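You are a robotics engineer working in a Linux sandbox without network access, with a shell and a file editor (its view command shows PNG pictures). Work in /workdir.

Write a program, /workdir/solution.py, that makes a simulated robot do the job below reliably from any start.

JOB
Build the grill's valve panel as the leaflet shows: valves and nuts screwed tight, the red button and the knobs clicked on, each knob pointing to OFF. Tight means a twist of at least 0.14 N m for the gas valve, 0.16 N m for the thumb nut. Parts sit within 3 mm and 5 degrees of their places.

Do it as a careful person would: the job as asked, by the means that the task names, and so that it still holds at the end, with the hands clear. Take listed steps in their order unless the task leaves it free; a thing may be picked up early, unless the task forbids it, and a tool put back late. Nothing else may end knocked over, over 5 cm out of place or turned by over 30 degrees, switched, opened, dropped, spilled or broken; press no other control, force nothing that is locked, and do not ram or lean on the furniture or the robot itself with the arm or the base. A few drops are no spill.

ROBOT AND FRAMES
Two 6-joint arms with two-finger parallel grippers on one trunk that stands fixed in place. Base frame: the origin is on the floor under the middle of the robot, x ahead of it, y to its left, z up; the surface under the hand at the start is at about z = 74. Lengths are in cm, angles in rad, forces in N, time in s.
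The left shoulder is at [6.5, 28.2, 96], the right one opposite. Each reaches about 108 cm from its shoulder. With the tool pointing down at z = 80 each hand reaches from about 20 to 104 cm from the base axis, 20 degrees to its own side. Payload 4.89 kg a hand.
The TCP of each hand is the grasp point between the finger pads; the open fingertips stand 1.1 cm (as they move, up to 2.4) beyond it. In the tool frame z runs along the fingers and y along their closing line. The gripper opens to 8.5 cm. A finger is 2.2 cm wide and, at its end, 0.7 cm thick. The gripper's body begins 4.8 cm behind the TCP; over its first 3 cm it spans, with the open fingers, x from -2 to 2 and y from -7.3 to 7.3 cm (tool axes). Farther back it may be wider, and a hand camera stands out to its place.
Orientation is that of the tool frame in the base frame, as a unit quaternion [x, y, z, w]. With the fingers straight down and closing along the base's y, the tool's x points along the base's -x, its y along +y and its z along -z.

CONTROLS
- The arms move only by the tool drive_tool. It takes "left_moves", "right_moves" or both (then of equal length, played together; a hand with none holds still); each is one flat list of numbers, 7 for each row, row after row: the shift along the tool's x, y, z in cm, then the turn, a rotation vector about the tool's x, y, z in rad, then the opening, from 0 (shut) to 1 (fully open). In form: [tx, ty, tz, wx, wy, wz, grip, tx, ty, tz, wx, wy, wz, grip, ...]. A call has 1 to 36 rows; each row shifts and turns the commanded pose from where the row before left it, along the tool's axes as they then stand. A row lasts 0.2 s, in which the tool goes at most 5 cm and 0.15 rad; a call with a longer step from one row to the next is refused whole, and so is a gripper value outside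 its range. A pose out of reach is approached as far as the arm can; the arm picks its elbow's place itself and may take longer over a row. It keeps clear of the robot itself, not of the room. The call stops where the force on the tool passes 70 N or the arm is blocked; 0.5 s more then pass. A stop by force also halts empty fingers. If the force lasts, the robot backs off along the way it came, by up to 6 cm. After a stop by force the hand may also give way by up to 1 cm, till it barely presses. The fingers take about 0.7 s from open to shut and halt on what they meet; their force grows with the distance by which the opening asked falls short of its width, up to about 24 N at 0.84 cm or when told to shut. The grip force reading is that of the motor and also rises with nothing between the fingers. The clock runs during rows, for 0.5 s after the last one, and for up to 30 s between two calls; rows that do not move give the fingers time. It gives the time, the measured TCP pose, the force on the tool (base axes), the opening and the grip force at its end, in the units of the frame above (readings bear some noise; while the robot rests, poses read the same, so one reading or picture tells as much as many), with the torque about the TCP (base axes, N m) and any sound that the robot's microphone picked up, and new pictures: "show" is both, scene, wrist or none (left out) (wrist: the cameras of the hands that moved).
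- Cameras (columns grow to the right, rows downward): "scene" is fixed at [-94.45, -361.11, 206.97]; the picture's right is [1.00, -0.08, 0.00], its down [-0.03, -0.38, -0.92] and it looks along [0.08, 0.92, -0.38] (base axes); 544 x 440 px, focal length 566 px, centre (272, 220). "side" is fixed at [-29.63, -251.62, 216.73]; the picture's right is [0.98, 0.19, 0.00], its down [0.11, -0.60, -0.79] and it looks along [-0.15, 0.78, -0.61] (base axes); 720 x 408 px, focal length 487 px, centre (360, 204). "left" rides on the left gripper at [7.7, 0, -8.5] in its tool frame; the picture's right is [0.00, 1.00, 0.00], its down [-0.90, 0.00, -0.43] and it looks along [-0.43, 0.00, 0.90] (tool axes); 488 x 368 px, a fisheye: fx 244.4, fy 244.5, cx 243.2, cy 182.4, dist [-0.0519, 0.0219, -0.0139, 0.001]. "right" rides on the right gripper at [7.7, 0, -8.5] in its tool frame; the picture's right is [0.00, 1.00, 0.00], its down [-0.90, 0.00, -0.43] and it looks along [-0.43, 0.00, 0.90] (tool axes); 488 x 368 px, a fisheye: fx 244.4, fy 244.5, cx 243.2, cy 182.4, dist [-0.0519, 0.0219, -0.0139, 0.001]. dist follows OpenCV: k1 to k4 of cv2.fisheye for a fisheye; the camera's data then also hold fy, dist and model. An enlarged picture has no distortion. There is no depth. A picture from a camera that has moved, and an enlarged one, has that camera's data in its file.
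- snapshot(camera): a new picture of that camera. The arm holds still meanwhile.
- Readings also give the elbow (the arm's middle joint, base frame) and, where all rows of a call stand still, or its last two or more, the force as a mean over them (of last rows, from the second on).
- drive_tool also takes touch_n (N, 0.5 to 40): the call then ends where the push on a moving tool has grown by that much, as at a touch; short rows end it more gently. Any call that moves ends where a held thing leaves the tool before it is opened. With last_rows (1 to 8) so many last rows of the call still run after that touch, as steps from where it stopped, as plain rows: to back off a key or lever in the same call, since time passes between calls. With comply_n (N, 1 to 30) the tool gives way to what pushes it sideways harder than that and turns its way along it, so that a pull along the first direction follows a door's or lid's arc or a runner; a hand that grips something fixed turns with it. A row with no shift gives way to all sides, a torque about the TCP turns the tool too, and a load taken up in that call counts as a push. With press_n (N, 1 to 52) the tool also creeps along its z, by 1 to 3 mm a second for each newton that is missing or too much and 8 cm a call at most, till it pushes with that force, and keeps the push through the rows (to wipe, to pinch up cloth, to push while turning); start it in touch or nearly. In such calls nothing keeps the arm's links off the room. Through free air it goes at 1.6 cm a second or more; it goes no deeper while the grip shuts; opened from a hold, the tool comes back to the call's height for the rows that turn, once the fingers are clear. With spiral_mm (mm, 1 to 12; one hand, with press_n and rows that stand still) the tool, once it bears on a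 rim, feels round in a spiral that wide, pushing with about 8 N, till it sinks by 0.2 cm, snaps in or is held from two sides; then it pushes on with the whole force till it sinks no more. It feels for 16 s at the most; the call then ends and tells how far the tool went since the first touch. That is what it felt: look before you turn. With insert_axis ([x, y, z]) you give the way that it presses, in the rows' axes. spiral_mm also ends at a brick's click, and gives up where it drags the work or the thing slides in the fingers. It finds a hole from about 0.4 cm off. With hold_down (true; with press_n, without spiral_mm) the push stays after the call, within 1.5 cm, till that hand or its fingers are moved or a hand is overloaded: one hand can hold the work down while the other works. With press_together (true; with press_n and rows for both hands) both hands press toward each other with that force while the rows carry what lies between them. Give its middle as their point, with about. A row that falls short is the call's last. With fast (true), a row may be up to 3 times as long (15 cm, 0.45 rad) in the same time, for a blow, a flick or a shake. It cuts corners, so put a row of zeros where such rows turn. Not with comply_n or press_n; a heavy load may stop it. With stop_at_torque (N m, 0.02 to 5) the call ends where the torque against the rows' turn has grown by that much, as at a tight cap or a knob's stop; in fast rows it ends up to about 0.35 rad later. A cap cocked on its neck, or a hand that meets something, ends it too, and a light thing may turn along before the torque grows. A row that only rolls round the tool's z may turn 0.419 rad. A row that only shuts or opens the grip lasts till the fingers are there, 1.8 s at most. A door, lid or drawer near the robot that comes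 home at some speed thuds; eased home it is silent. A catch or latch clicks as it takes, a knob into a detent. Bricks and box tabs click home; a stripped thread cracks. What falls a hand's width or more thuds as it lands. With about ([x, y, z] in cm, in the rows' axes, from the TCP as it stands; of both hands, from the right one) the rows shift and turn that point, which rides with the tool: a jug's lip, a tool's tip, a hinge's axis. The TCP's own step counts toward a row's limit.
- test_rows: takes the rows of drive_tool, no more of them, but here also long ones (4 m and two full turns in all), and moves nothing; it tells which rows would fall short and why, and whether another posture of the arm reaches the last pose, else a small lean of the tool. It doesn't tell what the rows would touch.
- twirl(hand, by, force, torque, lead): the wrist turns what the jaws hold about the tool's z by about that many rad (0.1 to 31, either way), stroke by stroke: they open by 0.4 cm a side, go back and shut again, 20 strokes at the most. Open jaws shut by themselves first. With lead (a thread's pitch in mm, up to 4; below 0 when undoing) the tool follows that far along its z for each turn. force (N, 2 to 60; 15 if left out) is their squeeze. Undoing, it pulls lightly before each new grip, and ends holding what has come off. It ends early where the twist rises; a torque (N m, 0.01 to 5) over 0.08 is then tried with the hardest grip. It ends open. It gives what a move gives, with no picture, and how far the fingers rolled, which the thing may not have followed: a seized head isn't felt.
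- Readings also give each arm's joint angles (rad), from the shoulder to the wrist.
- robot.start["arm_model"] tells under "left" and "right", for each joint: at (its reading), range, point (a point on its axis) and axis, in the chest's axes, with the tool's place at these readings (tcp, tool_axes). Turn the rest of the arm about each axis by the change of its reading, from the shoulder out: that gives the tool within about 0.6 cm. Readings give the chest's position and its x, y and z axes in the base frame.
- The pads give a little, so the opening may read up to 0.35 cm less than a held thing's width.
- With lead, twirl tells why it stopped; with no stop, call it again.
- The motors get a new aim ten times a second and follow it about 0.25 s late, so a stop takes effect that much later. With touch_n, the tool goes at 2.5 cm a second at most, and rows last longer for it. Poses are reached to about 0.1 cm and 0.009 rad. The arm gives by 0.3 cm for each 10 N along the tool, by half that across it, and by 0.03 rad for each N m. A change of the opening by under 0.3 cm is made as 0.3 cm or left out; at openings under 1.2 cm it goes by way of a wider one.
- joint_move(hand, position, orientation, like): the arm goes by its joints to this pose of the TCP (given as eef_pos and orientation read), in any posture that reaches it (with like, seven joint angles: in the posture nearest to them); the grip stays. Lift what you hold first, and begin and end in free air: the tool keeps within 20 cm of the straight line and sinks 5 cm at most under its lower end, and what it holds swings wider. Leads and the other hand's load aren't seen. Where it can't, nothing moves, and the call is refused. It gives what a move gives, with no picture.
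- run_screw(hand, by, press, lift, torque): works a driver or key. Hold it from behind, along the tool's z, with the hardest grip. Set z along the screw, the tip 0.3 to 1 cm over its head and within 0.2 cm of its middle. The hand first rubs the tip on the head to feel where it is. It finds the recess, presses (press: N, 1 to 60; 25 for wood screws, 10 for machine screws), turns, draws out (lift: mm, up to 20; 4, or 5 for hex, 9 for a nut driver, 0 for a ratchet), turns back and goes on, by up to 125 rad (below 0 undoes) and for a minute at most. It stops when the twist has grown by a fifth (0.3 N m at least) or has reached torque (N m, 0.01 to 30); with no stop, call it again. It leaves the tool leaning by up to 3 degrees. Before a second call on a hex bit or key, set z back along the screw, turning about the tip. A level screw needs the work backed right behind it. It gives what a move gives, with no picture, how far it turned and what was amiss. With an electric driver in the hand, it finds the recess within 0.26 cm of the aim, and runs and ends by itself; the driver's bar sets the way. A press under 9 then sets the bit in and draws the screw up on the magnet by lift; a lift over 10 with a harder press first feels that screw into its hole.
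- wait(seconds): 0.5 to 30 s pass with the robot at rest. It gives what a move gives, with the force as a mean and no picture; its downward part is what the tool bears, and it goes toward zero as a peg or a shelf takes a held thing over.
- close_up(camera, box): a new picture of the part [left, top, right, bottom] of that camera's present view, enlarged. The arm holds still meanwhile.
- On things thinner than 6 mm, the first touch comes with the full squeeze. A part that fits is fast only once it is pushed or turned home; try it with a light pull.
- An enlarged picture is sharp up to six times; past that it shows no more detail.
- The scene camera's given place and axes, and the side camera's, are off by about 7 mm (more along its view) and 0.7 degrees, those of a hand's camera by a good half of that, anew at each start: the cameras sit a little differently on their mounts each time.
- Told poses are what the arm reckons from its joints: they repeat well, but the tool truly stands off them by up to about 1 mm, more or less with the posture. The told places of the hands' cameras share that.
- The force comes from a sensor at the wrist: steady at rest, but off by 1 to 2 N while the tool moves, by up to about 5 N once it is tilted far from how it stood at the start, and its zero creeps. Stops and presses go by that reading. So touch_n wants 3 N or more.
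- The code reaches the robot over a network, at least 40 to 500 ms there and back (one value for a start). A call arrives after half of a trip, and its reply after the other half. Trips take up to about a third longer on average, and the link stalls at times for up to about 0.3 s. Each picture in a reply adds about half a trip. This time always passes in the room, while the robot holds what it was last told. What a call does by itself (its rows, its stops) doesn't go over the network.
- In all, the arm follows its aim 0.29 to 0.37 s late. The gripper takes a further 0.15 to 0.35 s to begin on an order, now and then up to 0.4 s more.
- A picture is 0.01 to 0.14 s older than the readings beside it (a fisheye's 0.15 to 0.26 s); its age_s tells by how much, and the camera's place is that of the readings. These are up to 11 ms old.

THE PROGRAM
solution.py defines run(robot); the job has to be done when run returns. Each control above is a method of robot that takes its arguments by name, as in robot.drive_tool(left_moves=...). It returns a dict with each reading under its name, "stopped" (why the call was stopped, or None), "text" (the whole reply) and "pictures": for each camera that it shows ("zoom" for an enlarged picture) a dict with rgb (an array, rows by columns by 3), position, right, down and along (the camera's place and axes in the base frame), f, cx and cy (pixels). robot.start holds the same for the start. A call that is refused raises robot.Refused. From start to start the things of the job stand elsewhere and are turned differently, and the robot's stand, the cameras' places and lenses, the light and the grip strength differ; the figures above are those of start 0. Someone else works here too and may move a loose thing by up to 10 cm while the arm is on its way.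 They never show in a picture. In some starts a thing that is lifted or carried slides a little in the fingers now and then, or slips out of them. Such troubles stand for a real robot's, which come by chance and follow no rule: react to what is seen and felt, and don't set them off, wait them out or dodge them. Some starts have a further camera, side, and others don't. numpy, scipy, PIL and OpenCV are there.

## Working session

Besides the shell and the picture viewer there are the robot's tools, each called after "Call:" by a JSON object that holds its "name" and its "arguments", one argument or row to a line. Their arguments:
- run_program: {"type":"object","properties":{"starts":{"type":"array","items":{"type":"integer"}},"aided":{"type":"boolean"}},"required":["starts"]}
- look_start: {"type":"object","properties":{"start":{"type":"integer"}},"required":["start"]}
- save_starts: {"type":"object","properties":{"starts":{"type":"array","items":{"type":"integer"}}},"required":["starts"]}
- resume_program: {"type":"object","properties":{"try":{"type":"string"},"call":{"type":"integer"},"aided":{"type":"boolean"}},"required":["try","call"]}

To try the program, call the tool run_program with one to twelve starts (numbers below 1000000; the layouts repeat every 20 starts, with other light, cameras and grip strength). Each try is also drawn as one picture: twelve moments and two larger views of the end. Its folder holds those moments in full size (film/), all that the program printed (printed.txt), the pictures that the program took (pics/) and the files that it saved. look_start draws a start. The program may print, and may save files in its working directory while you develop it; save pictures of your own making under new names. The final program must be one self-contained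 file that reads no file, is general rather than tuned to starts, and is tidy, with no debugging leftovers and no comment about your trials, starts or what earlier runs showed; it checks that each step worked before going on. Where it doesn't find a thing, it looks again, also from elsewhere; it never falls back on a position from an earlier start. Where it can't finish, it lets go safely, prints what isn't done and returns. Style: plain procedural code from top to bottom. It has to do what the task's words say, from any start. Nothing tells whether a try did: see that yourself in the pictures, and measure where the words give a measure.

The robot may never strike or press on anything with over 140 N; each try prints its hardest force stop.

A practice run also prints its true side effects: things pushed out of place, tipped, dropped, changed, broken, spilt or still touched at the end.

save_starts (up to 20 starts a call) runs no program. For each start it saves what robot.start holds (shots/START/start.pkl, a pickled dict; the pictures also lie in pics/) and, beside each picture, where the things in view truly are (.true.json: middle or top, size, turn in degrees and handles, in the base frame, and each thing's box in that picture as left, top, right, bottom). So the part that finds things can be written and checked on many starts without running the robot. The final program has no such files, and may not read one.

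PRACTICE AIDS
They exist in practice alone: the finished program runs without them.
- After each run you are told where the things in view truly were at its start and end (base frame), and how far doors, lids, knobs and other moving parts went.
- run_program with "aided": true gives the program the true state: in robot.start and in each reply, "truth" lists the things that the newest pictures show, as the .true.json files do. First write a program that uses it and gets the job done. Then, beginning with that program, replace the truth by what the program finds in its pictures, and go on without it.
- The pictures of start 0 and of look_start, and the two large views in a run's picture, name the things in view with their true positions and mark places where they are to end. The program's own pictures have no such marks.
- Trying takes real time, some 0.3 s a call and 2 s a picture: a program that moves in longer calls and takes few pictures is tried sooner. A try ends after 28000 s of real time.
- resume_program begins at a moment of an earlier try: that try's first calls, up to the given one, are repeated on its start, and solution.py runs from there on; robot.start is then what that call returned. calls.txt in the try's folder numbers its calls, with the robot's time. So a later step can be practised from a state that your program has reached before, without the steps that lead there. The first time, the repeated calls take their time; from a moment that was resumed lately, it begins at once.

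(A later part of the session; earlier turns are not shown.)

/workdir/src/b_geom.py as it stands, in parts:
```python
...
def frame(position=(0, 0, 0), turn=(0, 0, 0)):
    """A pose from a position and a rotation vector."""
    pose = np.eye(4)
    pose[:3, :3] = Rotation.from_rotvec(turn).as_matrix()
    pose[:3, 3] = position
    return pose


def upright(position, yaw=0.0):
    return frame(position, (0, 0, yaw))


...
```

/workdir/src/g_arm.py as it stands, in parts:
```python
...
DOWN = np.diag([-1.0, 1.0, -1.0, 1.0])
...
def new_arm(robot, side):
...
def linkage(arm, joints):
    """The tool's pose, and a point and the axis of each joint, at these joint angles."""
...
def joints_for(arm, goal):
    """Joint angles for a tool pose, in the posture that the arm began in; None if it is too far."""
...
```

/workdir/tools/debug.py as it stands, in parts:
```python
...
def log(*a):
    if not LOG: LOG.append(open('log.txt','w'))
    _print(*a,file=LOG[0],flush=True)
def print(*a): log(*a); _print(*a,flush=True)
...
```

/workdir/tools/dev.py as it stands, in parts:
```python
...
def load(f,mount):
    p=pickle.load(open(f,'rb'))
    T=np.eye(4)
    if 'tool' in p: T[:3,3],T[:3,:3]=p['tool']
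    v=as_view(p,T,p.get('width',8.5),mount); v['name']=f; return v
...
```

```bash
cd /workdir && cat src/j_hand.py
```

```text
# ---------------------------------------------------------------------------
# Taking things up and setting them down
# ---------------------------------------------------------------------------

# Held from above: the width between the fingers, and the height of their tips on the part.
GRIPS = {"washer": (2.28, -0.2), "valve": (2.57, 0.7), "plate": (5.8, 0.3),
         "nut": (2.38, 0.3), "knob": (2.98, 0.7), "button": (1.89, 0.25)}
LEEWAY = 1.4


def holds_from_above(kind):
    """Tool poses, in the part's frame, that hold an upright part."""
    width, tips = GRIPS[kind]
    yaws = {"plate": [0, np.pi], "valve": np.pi / 6 + np.arange(6) * np.pi / 3}.get(kind, np.arange(24) * np.pi / 12)
    return [pointing_down((0, 0, tips + finger_tip(width)), yaw) for yaw in yaws]


def leaning_hold(pose):
    """The tool pose, in a lying valve's frame, from which it can be stood up with the hand off the table."""
    up = carry(inverse(pose), pose[:3, 3] + (0, 0, 1))
    return upright((0, 0, 1.55), np.arctan2(up[1], up[0])) @ frame(turn=(0, 1.0, 0)) @ pointing_down((0, 0, 1.9))


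def plan_hold(bench, thing, grips, width, places=None, arms=None):
    """The arm and the tool pose with the most room to take the thing; the hold has to reach one of the places too."""
    room, plans = obstacles(bench, thing), []
    spots = [thing["pose"], *(places or [])[:1]]
    for arm in arms or bench["arms"]:
        usable = [hold for hold in grips if places is None or any(reaches(arm, place @ hold) for place in places)]
        tool, gap = roomiest(arm, room, [thing["pose"] @ hold for hold in usable], width + LEEWAY)
        stretch = max(norm(spot[:2, 3] - arm["base"][:2]) for spot in spots)
        plans.append((gap - 0.01 * stretch, arm, tool, gap))
    return max(plans, key=lambda plan: plan[0])[1:]


def take(bench, thing, grips, width, places=None):
    """Look closely at the thing, grip it and lift it; gives the arm that holds it."""
    kind = thing["kind"]
    arm, tool, gap = plan_hold(bench, thing, grips, width, places)
    if tool is None:
        raise Trouble(f"the {kind} is out of reach")
    arm["opening"] = FULL_WIDTH if kind == "plate" else width + 3
    travel(bench, arm, shifted(tool, (0, 0, 10 if kind == "plate" else 6.5)))
    measure(arm, thing)
    arm, tool, gap = plan_hold(bench, thing, grips, width, places, [arm])
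    if tool is None:
        raise Trouble(f"the {kind} is out of reach")
    arm["opening"] = width + LEEWAY
    move(arm, raised(tool, arm["aim"][2, 3]), rest=2)
    settle(arm, shifted(tool, (0, 0, 3)))
    if feel(arm, tool, 6, 0.5) > 0.25:
        raise Trouble(f"the fingers met something on their way to the {kind}")
    set_fingers(arm, 0)
    if abs(arm["width"] - width) > 0.35:
        raise Trouble(f"the fingers did not get the {kind}")
    arm["load"], arm["hold"] = thing, inverse(arm["tool"]) @ thing["pose"]
    move(arm, shifted(arm["aim"], (0, 0, 3)), pace=1.5)
    return arm


def let_go(arm, rise=4.0):
    """Open the fingers and draw them up; gives the thing that they held, at the pose where it was left."""
    thing, arm["load"] = arm["load"], None
    thing["pose"] = arm["tool"] @ arm["hold"]
    set_fingers(arm, arm["width"] + 1.1)
    move(arm, shifted(arm["aim"], (0, 0, rise)), pace=2, rest=2)
    return thing


def measure_hold(arm, view):
    """Correct how the load sits in the hand."""
    thing, before = arm["load"], arm["tool"] @ arm["hold"]
    pose, match = fit([view], thing["shape"], before, ANY_WAY, 0.25)
    if match < GOOD_MATCH + 0.1:
        slides = [arm["tool"] @ frame((x, 0, z)) @ arm["hold"] @ frame(turn=inverse(arm["hold"])[:3, 1] * tip)
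                  for x in (-0.5, 0, 0.5) for z in (0, 0.6) for tip in (-0.2, 0, 0.2)]
        pose, match = best_fit([view], thing["shape"], slides, ANY_WAY, 0.25)
    if match < GOOD_MATCH:
        raise Trouble(f"the {thing['kind']} is not to be seen between the fingers")
    tipped = tilt_of(inverse(before) @ pose)
    if tipped < 0.05 and thing["kind"] != "plate":
        before[:3, 3] = pose[:3, 3]
        pose = fit([view], thing["shape"], before, LEVEL, 0.1)[0]
    arm["hold"] = inverse(arm["tool"]) @ pose


def load_view(arm):
    """An enlarged picture of what the hand holds."""
    if holds(arm, "plate"):
        return close_up(arm, carry(arm["tool"], [(x, y, 0.5) for x in (-7, 9) for y in (-3, 3)]))
    return close_up(arm, corners_of(arm["load"]["shape"], arm["tool"] @ arm["hold"]))


def free_place(bench, arm, resting, grips):
    """A pose for the load on the bare table, near the hand, with room for each of the grips."""
    thing, balls = arm["load"], hand_balls(arm["width"] + 1.7)
    room, area = obstacles(bench, thing), cv2.convexHull(np.vstack(bench["spots"])[:, :2].astype(np.float32))
    body = np.pad(filled(thing["shape"])[::5], ((0, 0), (0, 1)))
    spots = [spot for spot in GRID[::8, ::8].reshape(-1, 3) if cv2.pointPolygonTest(area, tuple(spot[:2]), True) > 0]
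    for spot in sorted(spots, key=lambda spot: norm(spot - arm["tool"][:3, 3])):
        places = [upright(spot, yaw) @ resting for yaw in np.arange(12) * np.pi / 6]
        for place in sorted(places, key=lambda place: norm(offset(arm["tool"], place @ grips[0])[3:])):
            tools = [place @ grip for grip in grips]
            if (clearance(room, place, body) > (1 if holds(arm, "plate") else 3.5)
                    and all(clearance(room, tool, balls) > AMPLE for tool in tools)
                    and all(reaches(arm, shifted(tool, (0, 0, rise))) for tool in tools for rise in (0, 10))):
                return place
    raise Trouble(f"there is no room to set the {thing['kind']} down")


def set_down(bench, arm, place):
    travel(bench, arm, shifted(place @ inverse(arm["hold"]), (0, 0, 2)))
    measure_hold(arm, load_view(arm))
    tool = place @ inverse(arm["hold"])
    move(arm, shifted(tool, (0, 0, 0.8)), pace=1.5)
    feel(arm, shifted(tool, (0, 0, -0.5)), 3, 0.2)
    let_go(arm, 6)["pose"][2, 3] = place[2, 3]


def stand_up(bench, valve):
    """Stand a lying valve on its base; if the hand has no room to lean, first lay it elsewhere."""
    if plan_hold(bench, valve, [leaning_hold(valve["pose"])], 2.97)[2] < 0.8:
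        over = pointing_down(carry(valve["pose"], (0, 0, 1.1)) + (0, 0, 1.6), np.arctan2(*valve["pose"][1::-1, 2]))
        grips = [inverse(valve["pose"]) @ over @ upright((0, 0, 0), yaw) for yaw in (0, np.pi)]
        arm = take(bench, valve, grips, 2.97)
        resting = shifted(valve["pose"], (*-valve["pose"][:2, 3], -TABLE))
        set_down(bench, arm, free_place(bench, arm, resting, [inverse(arm["hold"]), leaning_hold(resting)]))
    arm = take(bench, valve, [leaning_hold(valve["pose"])], 2.97)
    set_down(bench, arm, free_place(bench, arm, np.eye(4), [inverse(arm["hold"]), holds_from_above("valve")[0]]))
```

```bash
cd /workdir && cat src/k_steps.py; cat tools/debug.py
```

```text
# ---------------------------------------------------------------------------
# Mounting the parts
# ---------------------------------------------------------------------------

# The leaflet's steps: each part and its place along the manifold.
STEPS = [*(("washer", x) for x in STUDS), *(("valve", x) for x in STUDS), ("plate", 0),
         *(("nut", x) for x in POSTS), *(("knob", x) for x in STUDS), ("button", IGNITER)]
# How far above home a part may come to rest when it has found its pin.
ENTERED = {"washer": 0.45, "valve": 0.85, "plate": 0.3, "nut": 0.68, "knob": 0.4, "button": 0.4}
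# The pitch of the thread (mm) and the twist that it is tightened to (N m).
THREADS = {"valve": (1.5, 0.2), "nut": (1.0, 0.22)}


def seats_for(bench, kind, x):
    """The poses that the part may have once it is home."""
    yaws = [0] if kind in ("plate", "knob") else np.arange(12) * np.pi / 6
    return [first(bench, "manifold")["pose"] @ upright((x, 0, SEATS[kind][1]), yaw) for yaw in yaws]


def fetch(bench, kind, x):
    """Take a part of this kind from above; gives the arm that holds it."""
    thing = first(bench, kind)
    if thing is None:
        raise Trouble(f"no {kind} is to be seen")
    if tilt_of(thing["pose"]) > 0.5:
        stand_up(bench, thing)
    return take(bench, thing, holds_from_above(kind), GRIPS[kind][0], seats_for(bench, kind, x))


def sight_pin(bench, arm, x):
    """From just beside its place, picture the load and its pin; gives the seat, or None if the pin is not there."""
    thing, manifold = arm["load"], first(bench, "manifold")
    kind, tip = thing["kind"], SEATS[thing["kind"]][0]
    tools = [seat @ inverse(arm["hold"]) for seat in seats_for(bench, kind, x)]
    tool = roomiest(arm, obstacles(bench, thing), tools, arm["width"] + 1.1)[0]
    if tool is None:
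        raise Trouble(f"the {kind}'s place is out of reach")
    travel(bench, arm, tool @ frame((-1.2, 0, -pin_length(kind) - 2)))
    both = [corners_of(thing["shape"], arm["tool"] @ arm["hold"]), corners_of(tip, manifold["pose"] @ frame((x, 0, 0)))]
    view = close_up(arm, np.vstack(both), 2)
    measure_hold(arm, view)
    cover = placed(thing["shape"], arm["tool"] @ arm["hold"])
    pose, match = fit([view], manifold["shape"], manifold["pose"], (0.5, 0.5, 0.1, 0, 0, 0.005), 0.35, cover)
    base, tip_match = fit([view], tip, pose @ frame((x, 0, 0)), (0.1, 0.1, 0, 0, 0, 0), 0.08, cover)
    if min(match, tip_match) < GOOD_MATCH - 0.05:
        return None
    manifold["pose"] = pose
    return upright(carry(base, (0, 0, SEATS[kind][1])), yaw_of(pose if kind == "knob" else arm["tool"] @ arm["hold"]))


def sight_manifold(bench, arm):
    """From beside the manifold, picture it and the plate; gives the seat, or None if the manifold is not there."""
    seat = seats_for(bench, "plate", 0)[0]
    toward_robot = -np.sign(seat[0, 1]) * seat[:3, 1]
    travel(bench, arm, shifted(seat @ inverse(arm["hold"]), 9 * toward_robot + (0, 0, 5)))
    measure_hold(arm, load_view(arm))
    if not measure_manifold(bench, arm, 0, placed(PLATE, arm["tool"] @ arm["hold"])):
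        return None
    seat = seats_for(bench, "plate", 0)[0]
    move(arm, shifted(seat @ inverse(arm["hold"]), (0, 0, 5)))
    return seat


def pin_length(kind):
    """How far above home the part is when it meets the pins."""
    return 1.8 if kind == "plate" else corners_of(SEATS[kind][0], np.eye(4))[:, 2].max() - SEATS[kind][1]


def put_on(bench, arm, x):
    """Lower the load onto its pin, by sight and then by feel; gives the tool pose that has it home."""
    kind = arm["load"]["kind"]
    for _ in range(2):
        seat = sight_manifold(bench, arm) if kind == "plate" else sight_pin(bench, arm, x)
        if seat is not None:
            break
        survey(bench)
    else:
        raise Trouble("the manifold is not where it should be")
    if tilt_of(DOWN @ arm["hold"]) > 0.1 or (kind in THREADS and abs(arm["hold"][0, 3]) > 0.2):
        raise Trouble(f"the {kind} has shifted in the fingers")
    home = seat @ inverse(arm["hold"])
    settle(arm, shifted(home, (0, 0, pin_length(kind) + 0.4)))
    feel(arm, shifted(home, (0, 0, -0.4)), 3.5, 0.12)
    if (arm["tool"] - home)[2, 3] > ENTERED[kind]:
        press(arm, 8, spiral_mm=3)
    if (arm["tool"] - home)[2, 3] > ENTERED[kind]:
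        raise Trouble(f"the {kind} did not go onto its pin")
    return home


def screw_tight(arm):
    lead, torque = THREADS[arm["load"]["kind"]]
    press(arm, 8)
    for _ in range(5):
        reply = note(arm, arm["robot"].twirl(hand=arm["side"], by=31, force=15, torque=torque, lead=lead))
        arm["aim"], arm["opening"] = arm["tool"], arm["width"]
        if reply["stopped"]:
            break
    if "torque asked" not in (reply["stopped"] or ""):
        raise Trouble(f"the {arm['load']['kind']} did not tighten")


def click_on(arm):
    for force in (12, 26, 34, 42):
        if "snap" not in arm["heard"]:
            press(arm, force)
    move(arm, arm["tool"])
    if "snap" not in arm["heard"]:
        raise Trouble(f"the {arm['load']['kind']} did not click")


def check_home(bench, arm, thing, x):
    """See that the part sits in its place, and count it as one with the manifold."""
    kind, manifold = thing["kind"], first(bench, "manifold")
    measure(arm, thing, ANY_WAY)
    miss = inverse(seats_for(bench, kind, x)[0]) @ thing["pose"]
    turned = abs(yaw_of(miss)) if kind in ("plate", "knob") else 0
    if norm(miss[:3, 3]) > 0.3 or max(tilt_of(miss), turned) > 0.08:
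        raise Trouble(f"the {kind} does not sit in its place")
    seat = upright((x, 0, SEATS[kind][1]), yaw_of(miss))
    bench["assembly"] = manifold["shape"] = manifold["shape"] + placed(thing["shape"], seat)
    bench["things"] = [other for other in bench["things"] if other is not thing]


def mount(bench, kind, x):
    arm = fetch(bench, kind, x)
    arm["heard"] = ""
    put_on(bench, arm, x)
    if kind in THREADS:
        screw_tight(arm)
    elif kind in ("knob", "button"):
        click_on(arm)
    check_home(bench, arm, let_go(arm, 6 if kind == "plate" else 4), x)
    if kind in THREADS:
        measure_manifold(bench, arm, x)


def free_hand(bench, arm):
    """After a mishap: lift the hand, and put down what it still holds."""
    arm["aim"] = arm["tool"]
    if arm["load"] and arm["opening"] == 0 and arm["width"] > 1:
        if feel(arm, shifted(arm["aim"], (0, 0, 3)), 6, 0.3) > -0.5:
            measure_hold(arm, load_view(arm))
            grips = [inverse(arm["hold"]), holds_from_above(arm["load"]["kind"])[0]]
            set_down(bench, arm, free_place(bench, arm, np.eye(4), grips))
        else:
            let_go(arm)
    arm["load"] = None
    if arm["opening"] == 0:
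        set_fingers(arm, arm["width"] + 1.1)
    move(arm, raised(arm["aim"], HIGH))
    arm["opening"] = FULL_WIDTH


def run(robot):
    arms = [new_arm(robot, side) for side in ("left", "right")]
    work({"arms": arms, "todo": list(STEPS), "assembly": MANIFOLD, "things": [], "spots": [], "surveys": 0}, robot)


def work(bench, robot):
    arms, failures = bench["arms"], 0
    while bench["todo"] and failures < 4:
        try:
            if failures:
                for arm in arms:
                    free_hand(bench, arm)
            if failures or not bench["surveys"]:
                survey(bench)
            if not all(arm["calibrated"] for arm in arms):
                for arm in arms[::-1]:
                    if not arm["calibrated"]:
                        calibrate(bench, arm)
                take_stock(bench)
            mount(bench, *bench["todo"][0])
            bench["todo"], failures = bench["todo"][1:], 0
        except (Trouble, robot.Refused) as trouble:
            print(f"Trying again: {trouble}.")
            failures += 1
    for arm in arms:
        try:
            free_hand(bench, arm)
            park(arm, arm["swing"])
        except (Trouble, robot.Refused) as trouble:
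            print(f"Could not clear the {arm['side']} hand: {trouble}.")
    print("Not done:", ", ".join(kind for kind, _ in bench["todo"])) if bench["todo"] else print("The panel is built.")



# ---- development only ----
import pickle
np.set_printoptions(precision=3,suppress=True,linewidth=170)
DBG={'n':0,'calls':0,'tag':'p'}
_print=print
LOG=[]
def log(*a):
    if not LOG: LOG.append(open('log.txt','w'))
    _print(*a,file=LOG[0],flush=True)
def print(*a): log(*a); _print(*a,flush=True)
def keep(view,name):
    d={k:(v.copy() if k=='mount' else v) for k,v in view.items() if k not in('tone','tint','usable')}
    pickle.dump(d,open('%s.pkl'%name,'wb')); cv2.imwrite('%s.png'%name,view['rgb'][...,::-1]); view['name']=name; return view
def ps(T): return '%s y%.1f t%.1f'%(T[:3,3].round(2),np.degrees(yaw_of(T)),np.degrees(tilt_of(T)))
def say(tag,arm,r):
    s=arm['side']
    extra=[l for l in r['text'].split('\n') if not l.startswith(('t:','left_','right_','chest','left joints','right joints','truth'))]
    log('  ',tag,'t',r['t'],s[0],ps(arm['tool']@DOWN),'F',arm['force'].round(1),'T',arm['torque'].round(2),'w',arm['width'],*[e.replace('the commanded pose now lies on the row\'s line, as far along as the tool got','').replace('the force on the tool changed by as much as was asked','TOUCH') for e in extra])
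def side_view(robot,name,X,size=25):
    p=robot.start['pictures']['side']; c=np.array(X)-p['position']; d=c@p['along']
    u=p['cx']+p['f']*(c@p['right'])/d; v=p['cy']+p['f']*(c@p['down'])/d; s=p['f']*size/2/d
    r=robot.close_up(camera='side',box=[int(u-s),int(v-s),int(u+s),int(v+s)]); cv2.imwrite(name+'.png',r['pictures']['zoom']['rgb'][::-1,::-1,::-1])
_note,_as_view,_fit=note,as_view,fit
def note(arm,r):
    _note(arm,r)
    if 'aim' in arm:
        DBG['calls']+=1; say('#%d'%DBG['calls'],arm,r)
    return r
def as_view(*a):
    DBG['n']+=1; DBG['calls']+=1
    return keep(_as_view(*a),'%s%03d'%(DBG['tag'],DBG['n']))
def fit(views,shape,pose,*a,**k):
    p,q=_fit(views,shape,pose,*a,**k)
    if views[0]['dist'] is None:
        name=[n for n,s in {**SHAPES,'stud':STUD,'screw':SCREW,'pin':PIN,'stem':STEM}.items() if len(s)==len(shape) and np.array_equal(s[0]['corners'],shape[0]['corners'])] or ['assembly']
        d=offset(pose,p); log('   fit',name[0],views[-1].get('name'),'%.2f'%q,ps(p),'moved',d[:3].round(2),np.degrees(d[3:]).round(1))
        views[-1].setdefault('fits',[]).append((name[0],shape,p)); pickle.dump([(n,s if len(s)<12 else None,p,views[-1]['mount'].copy()) for n,s,p in views[-1]['fits']],open(views[-1]['name']+'.fits','wb'))
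    return p,q
def save_state(bench,name):
    b=dict(bench); b['views']=[]; b['arms']=[{k:v for k,v in a.items() if k!='robot'} for a in bench['arms']]
    pickle.dump(b,open('state_%s.pkl'%name,'wb')); log('== state',name,'call',DBG['calls'])
def load_state(robot,path,calls):
    b=pickle.load(open(path,'rb')); DBG['calls']=calls
    for a in b['arms']:
        a['robot']=robot; a.setdefault('swing',0.); a.setdefault('barred',[]); a.setdefault('base',a['chest']+a['model']['point'][0])
    return b
def show_things(bench):
    for t in bench['things']: log('  ',t['kind'],ps(t['pose']),'%.2f %.2f'%(t.get('match',0),t.get('score',0)))

import time
_mount,_take_stock,_feel=mount,take_stock,feel
def mount(bench,kind,x):
    save_state(bench,'%02d'%(13-len(bench['todo']))+'_%d'%DBG['calls']); log('== mount',kind,x,time.strftime('%H:%M:%S'))
    _mount(bench,kind,x)
def take_stock(bench):
    try: _take_stock(bench)
    finally: show_things(bench)
_check_home,_put_on,_measure_hold=check_home,put_on,measure_hold
def check_home(bench,arm,thing,x):
    try: _check_home(bench,arm,thing,x)
    finally: log('>> seat',thing['kind'],ps(inverse(seats_for(bench,thing['kind'],x)[0])@thing['pose']))
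def put_on(bench,arm,x):
    home=_put_on(bench,arm,x); log('>> gap',arm['load']['kind'],'%.2f'%(arm['tool']-home)[2,3]); return home
def measure_hold(arm,view):
    h=arm['hold']; _measure_hold(arm,view); log('>> hold',arm['load']['kind'],arm['side'],ps(DOWN@arm['hold']),'slid',(arm['hold']-h)[:3,3].round(2))
```

```bash
cd /workdir && ls runs runs/017* | head -80; cat view/truth.txt | head -60; cat tools/dev.py tools/stats.py; nproc; free -g
```

```text
runs:
002_start0
003_start0
004_start0
005_start0
006_start0
007_start0
008_start0
009_start0
010_start0
011_start0
011_start1
011_start2
011_start3
011_start4
011_start5
011_start6
011_start7
011_start8
011_start9
012_start0
013_start0
014_start0
015_start1
015_start2
015_start3
015_start4
016_start4
017_start10
017_start11
017_start12
017_start13
017_start14
017_start2
017_start3
017_start5
017_start6
017_start7
017_start8
017_start9

runs/017_start10:
calls.txt
film
film.png
log.txt
p001.pkl
p001.png
p002.pkl
p002.png
p003.pkl
p003.png
p004.pkl
p004.png
p005.pkl
p005.png
p006.pkl
p006.png
p007.pkl
p007.png
p008.pkl
p008.png
p009.pkl
p009.png
p010.fits
p010.pkl
p010.png
p011.pkl
p011.png
p012.fits
p012.pkl
p012.png
p013.pkl
p013.png
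p014.fits
p014.pkl
p014.png
p015.pkl
p015.png
p016.fits
== 0 [56.98, 30.42, 103.91] [61.71, -24.62, 102.02] [0.0, 1.0, 0.0, -0.001] [-0.01, 0.0, 96.02] ['scene', 'right', 'left', 'side'] (368, 488, 3) 244.4
    control knob [57.3, -28.1, 75.2] [3.6, 3.4, 2.4] -22.0 0 [74.0, 76.4] 
    control knob [49.8, -27.2, 75.2] [3.6, 3.4, 2.4] -180.0 0 [74.0, 76.4] 
    control knob [39.4, -27.0, 75.2] [3.6, 3.4, 2.4] 1.0 0 [74.0, 76.4] 
    fascia plate [39.2, -5.2, 74.8] [30.6, 5.8, 1.7] -87.0 0 [74.0, 75.7] 
    gas manifold [52.8, -5.6, 78.7] [29.0, 10.4, 9.3] 99.0 0 [74.0, 83.3] 
    gas valve [49.5, 25.0, 75.3] [2.6, 3.0, 4.8] 99.0 90 [74.0, 76.6] 
    gas valve [45.6, 32.5, 75.3] [2.6, 3.0, 4.8] 3.0 90 [74.0, 76.6] 
    gas valve [37.4, 20.7, 75.3] [2.6, 3.0, 4.8] 151.0 90 [74.0, 76.6] 
    leaflet [79.2, -5.2, 87.3] [42.0, 19.3, 26.5] -85.0 0 [74.0, 100.5] 
    peg board [54.0, 16.0, 75.3] [5.0, 17.0, 2.6] -82.0 0 [74.0, 76.6] 
    sealing washer [48.2, 15.2, 76.2] [2.3, 2.2, 0.4] -82.0 0 [76.0, 76.4] 
    sealing washer [54.0, 16.0, 76.2] [2.3, 2.2, 0.4] -82.0 0 [76.0, 76.4] 
    sealing washer [59.7, 16.7, 76.2] [2.3, 2.2, 0.4] -82.0 0 [76.0, 76.4] 
    spark button [70.3, -37.0, 74.9] [1.9, 1.9, 1.8] -9.0 0 [74.0, 75.8] 
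    thumb nut [62.5, -25.5, 74.7] [2.4, 2.4, 1.4] 86.0 0 [74.0, 75.4] 
    thumb nut [31.8, -6.3, 74.7] [2.4, 2.4, 1.4] -76.0 0 [74.0, 75.4] 
== 1 [65.31, 22.85, 102.4] [64.6, -29.53, 109.64] [-0.001, 1.0, 0.0, 0.0] [-0.0, -0.0, 96.0] ['scene', 'right', 'left', 'side'] (368, 488, 3) 244.4
    control knob [64.4, -20.8, 75.2] [3.6, 3.4, 2.4] 159.0 0 [74.0, 76.4] 
    control knob [56.6, -31.1, 75.2] [3.6, 3.4, 2.4] 87.0 0 [74.0, 76.4] 
    control knob [75.4, -23.0, 75.2] [3.6, 3.4, 2.4] -176.0 0 [74.0, 76.4] 
    fascia plate [37.1, 13.0, 74.8] [30.6, 5.8, 1.7] -93.0 0 [74.0, 75.7] 
    gas manifold [55.4, -1.7, 78.7] [29.0, 10.4, 9.3] 98.0 0 [74.0, 83.3] 
    gas valve [49.2, 39.6, 75.3] [2.6, 3.0, 4.8] 32.0 90 [74.0, 76.6] 
    gas valve [37.5, 34.7, 75.3] [2.6, 3.0, 4.8] 11.0 90 [74.0, 76.6] 
    gas valve [58.2, 40.1, 75.3] [2.6, 3.0, 4.8] -16.0 90 [74.0, 76.6] 
    leaflet [80.1, 10.5, 87.3] [42.0, 19.3, 26.5] -89.0 0 [74.0, 100.5] 
    peg board [57.2, 20.3, 75.3] [5.0, 17.0, 2.6] -102.0 0 [74.0, 76.6] 
    sealing washer [51.5, 21.5, 76.2] [2.3, 2.2, 0.4] -102.0 0 [76.0, 76.4] 
    sealing washer [57.2, 20.3, 76.2] [2.3, 2.2, 0.4] -102.0 0 [76.0, 76.4] 
    sealing washer [62.9, 19.1, 76.2] [2.3, 2.2, 0.4] -102.0 0 [76.0, 76.4] 
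    spark button [39.3, -14.0, 74.9] [1.9, 1.9, 1.8] -40.0 0 [74.0, 75.8] 
    thumb nut [35.9, -19.7, 74.7] [2.4, 2.4, 1.4] 111.0 0 [74.0, 75.4] 
    thumb nut [41.4, -27.5, 74.7] [2.4, 2.4, 1.4] 60.0 0 [74.0, 75.4] 
== 2 [60.37, 22.81, 106.25] [62.51, -29.42, 101.14] [0.0, 1.0, 0.0, 0.0] [0.01, -0.01, 95.99] ['scene', 'right', 'left', 'side'] (368, 488, 3) 244.4
    control knob [39.8, -27.0, 75.2] [3.6, 3.4, 2.4] -121.0 0 [74.0, 76.4] 
    control knob [51.1, -23.3, 75.2] [3.6, 3.4, 2.4] -151.0 0 [74.0, 76.4] 
    control knob [40.6, -14.5, 75.2] [3.6, 3.4, 2.4] 180.0 0 [74.0, 76.4] 
    fascia plate [32.1, 1.2, 74.8] [30.6, 5.8, 1.7] -87.0 0 [74.0, 75.7] 
    gas manifold [51.7, -2.2, 78.7] [29.0, 10.4, 9.3] -97.0 0 [74.0, 83.3] 
    gas valve [30.8, 25.2, 75.3] [2.6, 3.0, 4.8] -41.0 90 [74.0, 76.6] 
    gas valve [45.7, 33.8, 75.3] [2.6, 3.0, 4.8] -13.0 90 [74.0, 76.6] 
    gas valve [53.0, 36.8, 75.3] [2.6, 3.0, 4.8] -144.0 90 [74.0, 76.6] 
    leaflet [70.5, 2.3, 87.3] [42.0, 19.3, 26.5] -92.0 0 [74.0, 100.5] 
    peg board [46.4, 26.2, 75.3] [5.0, 17.0, 2.6] -89.0 0 [74.0, 76.6] 
    sealing washer [40.6, 26.0, 76.2] [2.3, 2.2, 0.4] -89.0 0 [76.0, 76.4] 
    sealing washer [46.4, 26.2, 76.2] [2.3, 2.2, 0.4] -89.0 0 [76.0, 76.4] 
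    sealing washer [52.2, 26.3, 76.2] [2.3, 2.2, 0.4] -89.0 0 [76.0, 76.4] 
    spark button [45.9, -29.0, 74.9] [1.9, 1.9, 1.8] 128.0 0 [74.0, 75.8] 
    thumb nut [60.4, -23.3, 74.7] [2.4, 2.4, 1.4] 111.0 0 [74.0, 75.4] 
    thumb nut [37.3, -32.5, 74.7] [2.4, 2.4, 1.4] -82.0 0 [74.0, 75.4] 
== 3 [54.52, 46.2, 106.34] [54.36, -13.73, 107.14] [0.0, 1.0, 0.0, 0.0] [0.01, -0.0, 96.02] ['scene', 'right', 'left', 'side'] (368, 488, 3) 244.4
    control knob [33.1, -20.0, 75.2] [3.6, 3.4, 2.4] 163.0 0 [74.0, 76.4] 
    control knob [46.7, -22.2, 75.2] [3.6, 3.4, 2.4] 5.0 0 [74.0, 76.4] 
    control knob [47.2, -10.3, 75.2] [3.6, 3.4, 2.4] -106.0 0 [74.0, 76.4] 
    fascia plate [31.2, 15.2, 74.8] [30.6, 5.8, 1.7] 85.0 0 [74.0, 75.7] 
    gas manifold [45.0, 9.1, 78.7] [29.0, 10.4, 9.3] -98.0 0 [74.0, 83.3] 
    gas valve [62.3, 46.3, 75.3] [2.6, 3.0, 4.8] -8.0 90 [74.0, 76.6] 
    gas valve [41.6, 41.5, 75.3] [2.6, 3.0, 4.8] 111.0 90 [74.0, 76.6] 
    gas valve [56.3, 24.3, 75.3] [2.6, 3.0, 4.8] 175.0 90 [74.0, 76.6] 
import sys,pickle,glob,time; sys.path.insert(0,'/workdir/tools')
src=''.join(open(f).read() for f in sorted(glob.glob('/workdir/src/*.py')))
exec(compile(src,'solution','exec'))
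np.set_printoptions(precision=3,suppress=True,linewidth=150)
def load(f,mount):
    p=pickle.load(open(f,'rb'))
    T=np.eye(4)
    if 'tool' in p: T[:3,3],T[:3,:3]=p['tool']
    v=as_view(p,T,p.get('width',8.5),mount); v['name']=f; return v
def draw(view,items,scale=1,cover=()):
    im=cv2.resize(view['rgb'],None,fx=scale,fy=scale,interpolation=cv2.INTER_CUBIC)[...,::-1].copy()
    for shape,pose in items:
        pts,px,n,tr,sc=visible_edges(view,shape,pose,cover)
        if len(px)==0: continue
        off,sure=edge_offsets(view,px,n,np.maximum(0.02*sc,0.9))
        for p,s in zip(px,sure):
            cv2.circle(im,tuple(np.round(((p+0.5)*scale-0.5)*16).astype(int)),12,(0,255,0) if s>0.4 else (255,0,255),-1,cv2.LINE_AA,4)
    return im[::-1,::-1].copy()
def sheet(ims,out='/workdir/view/a.png',cols=3,size=None):
    if size: ims=[cv2.resize(i,None,fx=size/max(i.shape[:2]),fy=size/max(i.shape[:2]),interpolation=cv2.INTER_AREA) for i in ims]
    H=max(i.shape[0] for i in ims); W=max(i.shape[1] for i in ims)
    L=[np.pad(i,((0,H-i.shape[0]),(0,W-i.shape[1]),(0,0))) for i in ims]
    while len(L)%cols: L.append(L[0]*0)
    cv2.imwrite(out,np.vstack([np.hstack(L[i:i+cols]) for i in range(0,len(L),cols)]))
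def rect(view,O,A,B,na,nb,res,gridon=True):
    """a to the right, b up; grid labelled in cm from O"""
    a,b=np.meshgrid((np.arange(na)-na//2)/res,-(np.arange(nb)-nb//2)/res)
    uv=project(view,np.array(O)+a[...,None]*A+b[...,None]*B).astype(np.float32)
    im=cv2.remap(view['rgb'],uv[...,0],uv[...,1],cv2.INTER_CUBIC)[...,::-1].copy()
    if not gridon: return im
    o=im.copy()
    for k in np.arange(-40,41,0.5 if res>70 else 1):
        x=int(round(na//2+k*res)); y=int(round(nb//2-k*res))
        if 0<=x<na: cv2.line(o,(x,0),(x,nb),(255,255,0)); cv2.putText(im,'%g'%k,(x+2,10),0,0.35,(255,0,255))
        if 0<=y<nb: cv2.line(o,(0,y),(na,y),(255,255,0)); cv2.putText(im,'%g'%k,(2,y-2),0,0.35,(255,0,255))
    return cv2.addWeighted(im,0.7,o,0.3,0)
def pose_str(T): return '%s yaw %.2f tilt %.2f'%(T[:3,3],np.degrees(yaw_of(T)),np.degrees(tilt_of(T)))
def lv(f,mount=None):
    v=pickle.load(open(f,'rb')); v['name']=f
    v['tone']=cv2.GaussianBlur(np.sqrt(v["rgb"].astype(np.float32) + 8), (0, 0), 0.9)
    if mount is not None: v['mount']=mount
    return v
import re,glob,sys,numpy as np,collections
np.set_printoptions(precision=2,suppress=True,linewidth=170)
G=collections.defaultdict(list);S=collections.defaultdict(list);M=collections.defaultdict(list);slid=[]
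num=r'(-?\d+\.?\d*)'
for f in sorted(sum([glob.glob('/workdir/runs/%s_*/log.txt'%r) for r in sys.argv[1:]],[])):
    for l in open(f):
        if m:=re.match(r'>> gap (\w+) (\S+)',l): G[m[1]].append(float(m[2]))
        if m:=re.match(r'>> seat (\w+) \[(.*)\] y(\S+) t(\S+)',l): S[m[1]].append([*map(float,m[2].split()),float(m[3]),float(m[4])])
        if m:=re.match(r'   fit (\w+) p\d+ (\S+)',l): M[m[1]].append(float(m[2]))
        if m:=re.match(r'>> hold (\w+) (\w+) \[(.*)\] y\S+ t(\S+) slid \[(.*)\]',l):
            d=np.array(m[5].split(),float); t=float(m[4])
            if np.linalg.norm(d)>0.33 or min(t,abs(t-57.3),abs(t-90))>2.5: slid.append('%s %s %s t%.0f'%(f.split('_')[-1][:-8],m[1],d,t))
for k in G:
    s=np.array(S[k]); print(k,len(s),'gap',np.percentile(G[k],[0,50,100]),'xy max %.2f'%np.hypot(s[:,0],s[:,1]).max(),'z',np.percentile(s[:,2],[0,50,100]),'tilt max',s[:,4].max(),'yaw max %.1f'%abs(s[:,3]).max() if k in('knob','plate') else '')
for k in ('stud','screw','pin','stem','washer','nut','button'): print(k,np.percentile(M[k],[0,5,50]),end='; ')
print(); print('; '.join(slid))
2
               total        used        free      shared  buff/cache   available
Mem:               3           0           3           0           0           3
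Swap:              0           0           0
```

View /workdir/view/layouts.png

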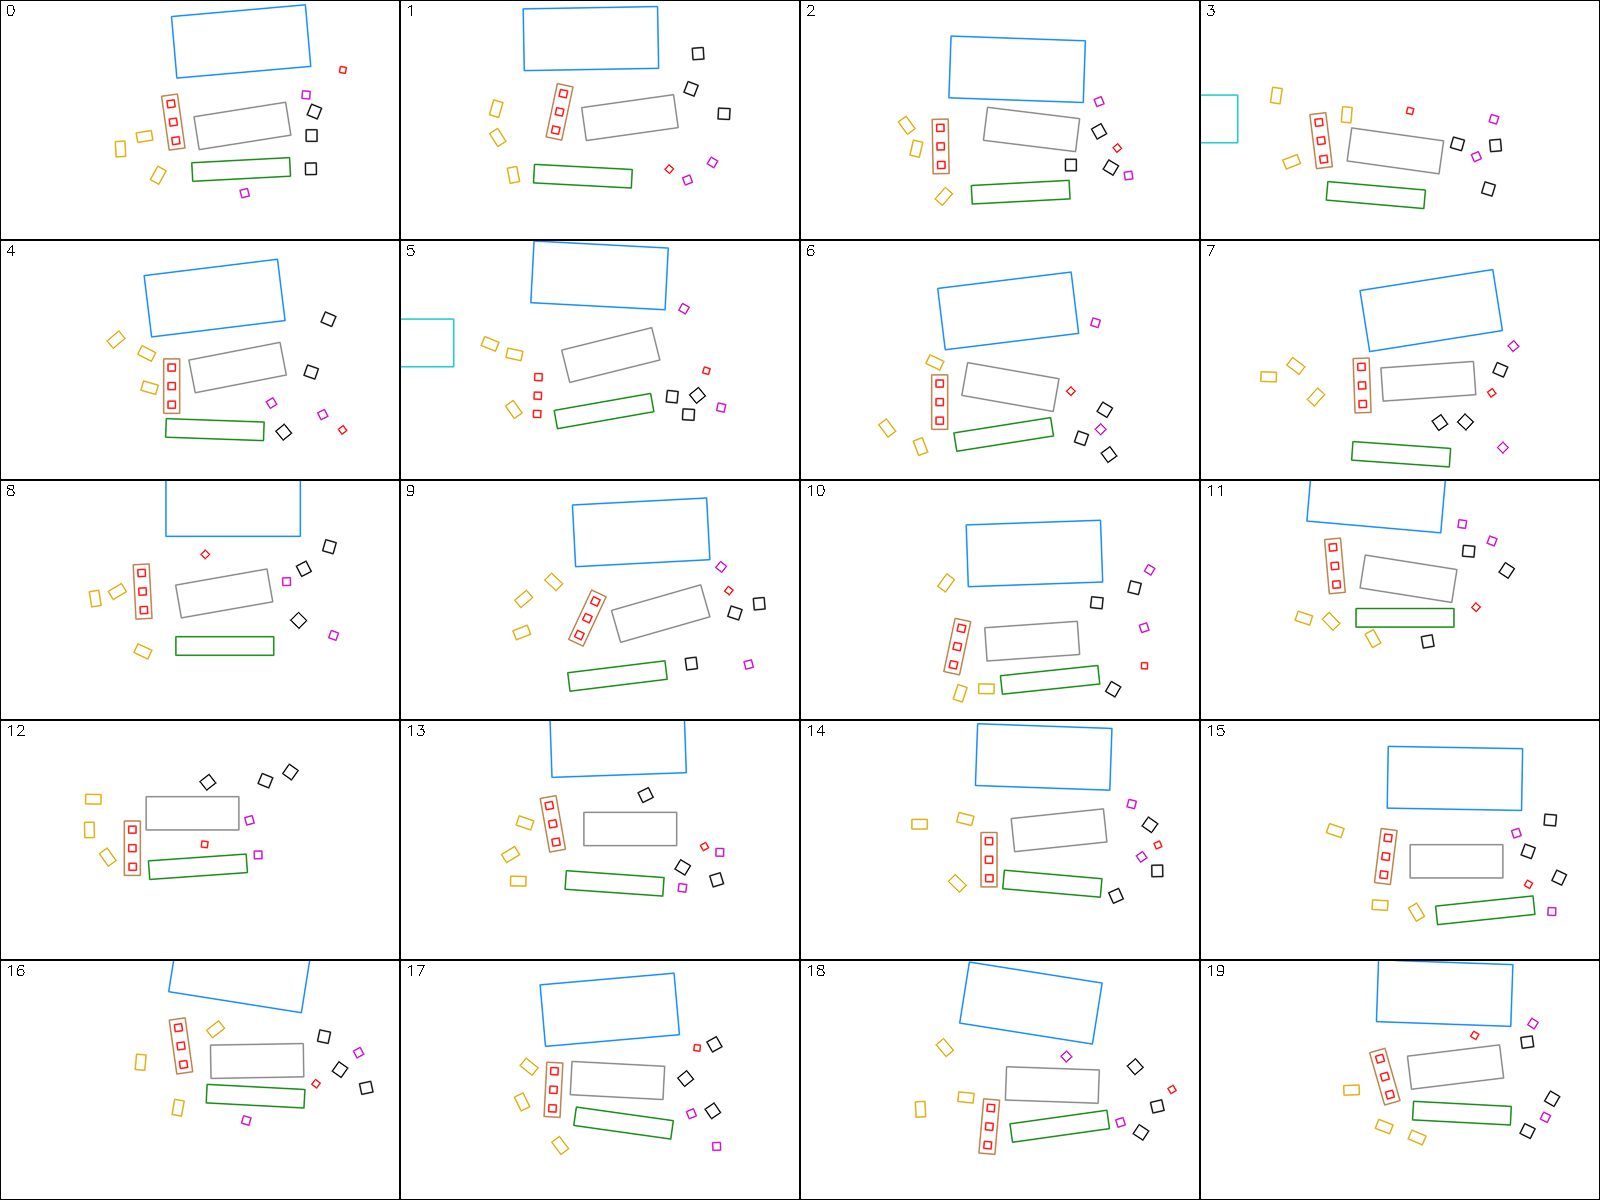

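```bash
cd /workdir && cat runs/017_start6/printed.txt | cut -c1-300 | head -30; grep -n "body\|short\|Trying" runs/017_start6/log.txt runs/017_start10/log.txt runs/017_start5/log.txt | cut -c1-420 | head -40
```

```text
Trying again: the fingers did not get the valve.
Trying again: the valve is out of reach.
Trying again: the fingers met something on their way to the valve.
Trying again: the valve is out of reach.
Not done: valve, valve, valve, plate, nut, nut, knob, knob, knob, button
runs/017_start6/log.txt:142:Trying again: the fingers did not get the valve.
runs/017_start6/log.txt:172:Trying again: the valve is out of reach.
runs/017_start6/log.txt:242:   #179 t 448.6 l [31.17 33.53 79.41] y29.8 t0.1 F [-0.2  0.7  0.9] T [-0.08 -0.01  0.01] w 4.0 left hand out of reach, approached as far as the arm can: row 3 (row 3: the arm would meet the robot's body; short by 0.4 cm and 0.0 rad)
runs/017_start6/log.txt:243:Trying again: the fingers met something on their way to the valve.
runs/017_start6/log.txt:270:Trying again: the valve is out of reach.
runs/017_start10/log.txt:141:   #97 t 244.7 l [26.88 12.06 82.2 ] y-90.9 t32.9 F [ 0.4 -0.1  1.7] T [ 0.17  0.1  -0.02] w 4.4 left hand out of reach, approached as far as the arm can: row 2 (row 2: the arm would meet the robot's body; short by 1.5 cm and 0.0 rad)
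runs/017_start10/log.txt:142:Trying again: the left hand stopped short: out of reach.
runs/017_start10/log.txt:222:   #157 t 483.8 r [25.37 20.22 77.79] y-18.9 t32.6 F [ 0.5 -1.5  2.1] T [0.29 0.27 0.06] w 4.4 right hand out of reach, approached as far as the arm can: row 6 (row 6: the arm would meet the robot's body; short by 0.4 cm and 0.0 rad)
runs/017_start10/log.txt:223:Trying again: the fingers met something on their way to the valve.
runs/017_start10/log.txt:304:   #219 t 733.8 r [25.35 20.19 77.81] y-18.4 t32.8 F [ 0.7 -1.2  1.8] T [0.25 0.25 0.02] w 4.37 right hand out of reach, approached as far as the arm can: row 6 (row 6: the arm would meet the robot's body; short by 0.4 cm and 0.0 rad)
runs/017_start10/log.txt:305:Trying again: the fingers met something on their way to the valve.
runs/017_start10/log.txt:338:   #247 t 804.2 r [25.3  20.23 77.81] y-18.7 t32.7 F [ 0.6 -1.9  1.8] T [0.36 0.25 0.08] w 4.4 right hand out of reach, approached as far as the arm can: row 6 (row 6: the arm would meet the robot's body; short by 0.4 cm and 0.0 rad)
runs/017_start10/log.txt:339:Trying again: the fingers met something on their way to the valve.
runs/017_start5/log.txt:192:   #136 t 392.9 l [39.25 38.14 81.81] y-56.2 t32.7 F [-0.6 -0.7  0.2] T [ 0.06 -0.01  0.07] w 4.37 left hand out of reach, approached as far as the arm can: row 2 (row 2: the arm would meet the robot's body; short by 1.4 cm and 0.0 rad)
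runs/017_start5/log.txt:193:Trying again: the left hand stopped short: out of reach.
runs/017_start5/log.txt:496:Trying again: the fingers did not get the knob.
```

```bash
cd /workdir && python3 -c "
import pickle,numpy as np
np.set_printoptions(precision=3,suppress=True,linewidth=150)
s=pickle.load(open('shots/6/start.pkl','rb'))
m=s['arm_model']['left']
for k in m: print(k, np.array(m[k]))
print([k for k in s])
"; grep -h "test_rows" -A3 runs/*/calls.txt | head -20; grep -rl "would fall short" runs/*/printed.txt | head
```

```text
at [0.065 0.33  0.    1.474 1.803 1.57  0.064]
range [[-2.967  2.967]
 [-1.658  1.955]
 [ 0.     0.   ]
 [ 0.035  2.862]
 [-1.152  4.765]
 [-2.967  2.967]
 [-3.054  3.054]]
point [[ 6.   42.    0.  ]
 [ 5.11 28.23  0.  ]
 [ 5.11 28.23  0.  ]
 [19.69 40.41 40.21]
 [57.76 37.95 31.16]
 [56.94 25.27 31.16]
 [66.91 24.63 21.16]]
axis [[ 0.     0.    -1.   ]
 [ 0.065  0.998  0.   ]
 [ 0.     0.     0.   ]
 [ 0.065  0.998  0.   ]
 [-0.065 -0.998  0.   ]
 [ 0.998 -0.065 -0.001]
 [ 0.001  0.     1.   ]]
slides [False False False False False False False]
tcp [66.9  24.62  6.95]
tool_axes [[-1.     0.     0.001]
 [ 0.     1.    -0.   ]
 [-0.001 -0.    -1.   ]]
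['stopped', 'text', 't', 'left_eef_pos', 'left_orientation', 'left_force', 'left_torque', 'left_grip_width', 'left_grip_force', 'left_joint angles', 'left_elbow', 'right_eef_pos', 'right_orientation', 'right_force', 'right_torque', 'right_grip_width', 'right_grip_force', 'right_joint angles', 'right_elbow', 'chest position', 'chest axes', 'pictures', 'arm_model']
40 80.1 s test_rows
--
124 384.7 s test_rows
125 386.4 s drive_tool
126 388.3 s drive_tool
127 390.2 s drive_tool
runs/005_start0/printed.txt
runs/016_start4/printed.txt
```

```bash
cd /workdir && grep -h "would fall short" runs/016_start4/printed.txt runs/005_start0/printed.txt | cut -c1-900 | head -12; cat > /tmp/t.py <<'E'
exec(open('/workdir/tools/dev.py').read())
class R: pass
r=R(); r.start=pickle.load(open('/workdir/shots/6/start.pkl','rb'))
arms={s:new_arm(r,s) for s in('left','right')}
for l in open('/workdir/runs/017_start10/log.txt'): pass
def P(side,pos,yaw,lean):
    T=upright(pos,np.radians(yaw))@frame(turn=(0,np.radians(lean),0))@DOWN
    j=joints_for(arms[side],T)
    if j is None: print('none'); return
    _,p,a=linkage(arms[side],j); print(side,pos,yaw,lean,'j',j.round(2)); print(p[3:].round(1))
for lean in(33,-33):
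  P('left',(39.3,38.1,81),-56,lean);P('left',(26.9,12.1,82),-91,lean);P('right',(25.35,20.2,77.8),-19,lean)
P('left',(31.2,33.5,79.4),30,0)
E
python3 /tmp/t.py
```

```text
{'stopped': None, 'text': 'right hand would fall short: row 1, 2 (row 1: joint 3 at its end (1 is at the shoulder); short by 5.7 cm and 0.0 rad; no clear posture reaches the last pose from here)', 'right hand would fall short': 'row 1, 2 (row 1: joint 3 at its end (1 is at the shoulder); short by 5.7 cm and 0.0 rad; no clear posture reaches the last pose from here)', 'pictures': {}}
{'stopped': None, 'text': 'right hand would fall short: row 2 (row 2: joint 3 at its end (1 is at the shoulder); short by 33.1 cm and 0.0 rad; no clear posture reaches the last pose from here)', 'right hand would fall short': 'row 2 (row 2: joint 3 at its end (1 is at the shoulder); short by 33.1 cm and 0.0 rad; no clear posture reaches the last pose from here)', 'pictures': {}}
left (39.3, 38.1, 81) -56 33 j [ 0.03  0.23  0.    2.31  2.18  2.03 -0.86]
[[ 15.8  41.  137.3]
 [ 37.8  40.2 104.9]
 [ 37.3  27.5 104.9]
 [ 43.6  31.7  92.9]]
left (26.9, 12.1, 82) -91 33 j [ 0.84  0.28  0.    2.17  2.01  1.95 -0.66]
[[ 13.4  32.7 136.8]
 [ 30.1  14.1 106.6]
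 [ 20.6   5.6 106.6]
 [ 26.8   4.4  93.9]]
right (25.35, 20.2, 77.8) -19 33 j [0.86 0.7  0.   1.66 2.13 1.04 1.13]
[[ 23.3 -20.6 128.4]
 [ 41.2   0.3 100.4]
 [ 31.5   8.5 100.4]
 [ 32.7  17.7  89.7]]
left (39.3, 38.1, 81) -56 -33 j [-0.79 -0.06  0.    2.78  2.6   1.01 -1.8 ]
[[  4.8  39.8 138.4]
 [ 15.9  51.  102.5]
 [ 24.9  42.  102.5]
 [ 35.   44.5  92.9]]
left (26.9, 12.1, 82) -91 -33 j [ 0.15  0.01  0.    2.79  2.89  1.   -1.41]
[[  6.5  41.2 138.5]
 [ 19.2  39.3 101.5]
 [ 17.3  26.8 101.5]
 [ 27.   19.8  93.9]]
right (25.35, 20.2, 77.8) -19 -33 j [1.27 0.75 0.   1.65 2.38 2.15 1.6 ]
[[ 14.  -14.2 127.1]
 [ 22.   11.2  98.3]
 [  9.9  15.   98.3]
 [ 18.   22.7  89.7]]
left (31.2, 33.5, 79.4) 30 0 j [-0.2  -0.13  0.    2.78  2.65  1.57  0.32]
[[  0.6  40.2 138.1]
 [ 18.8  43.9 103.6]
 [ 21.4  31.5 103.6]
 [ 31.2  33.5  93.6]]
```

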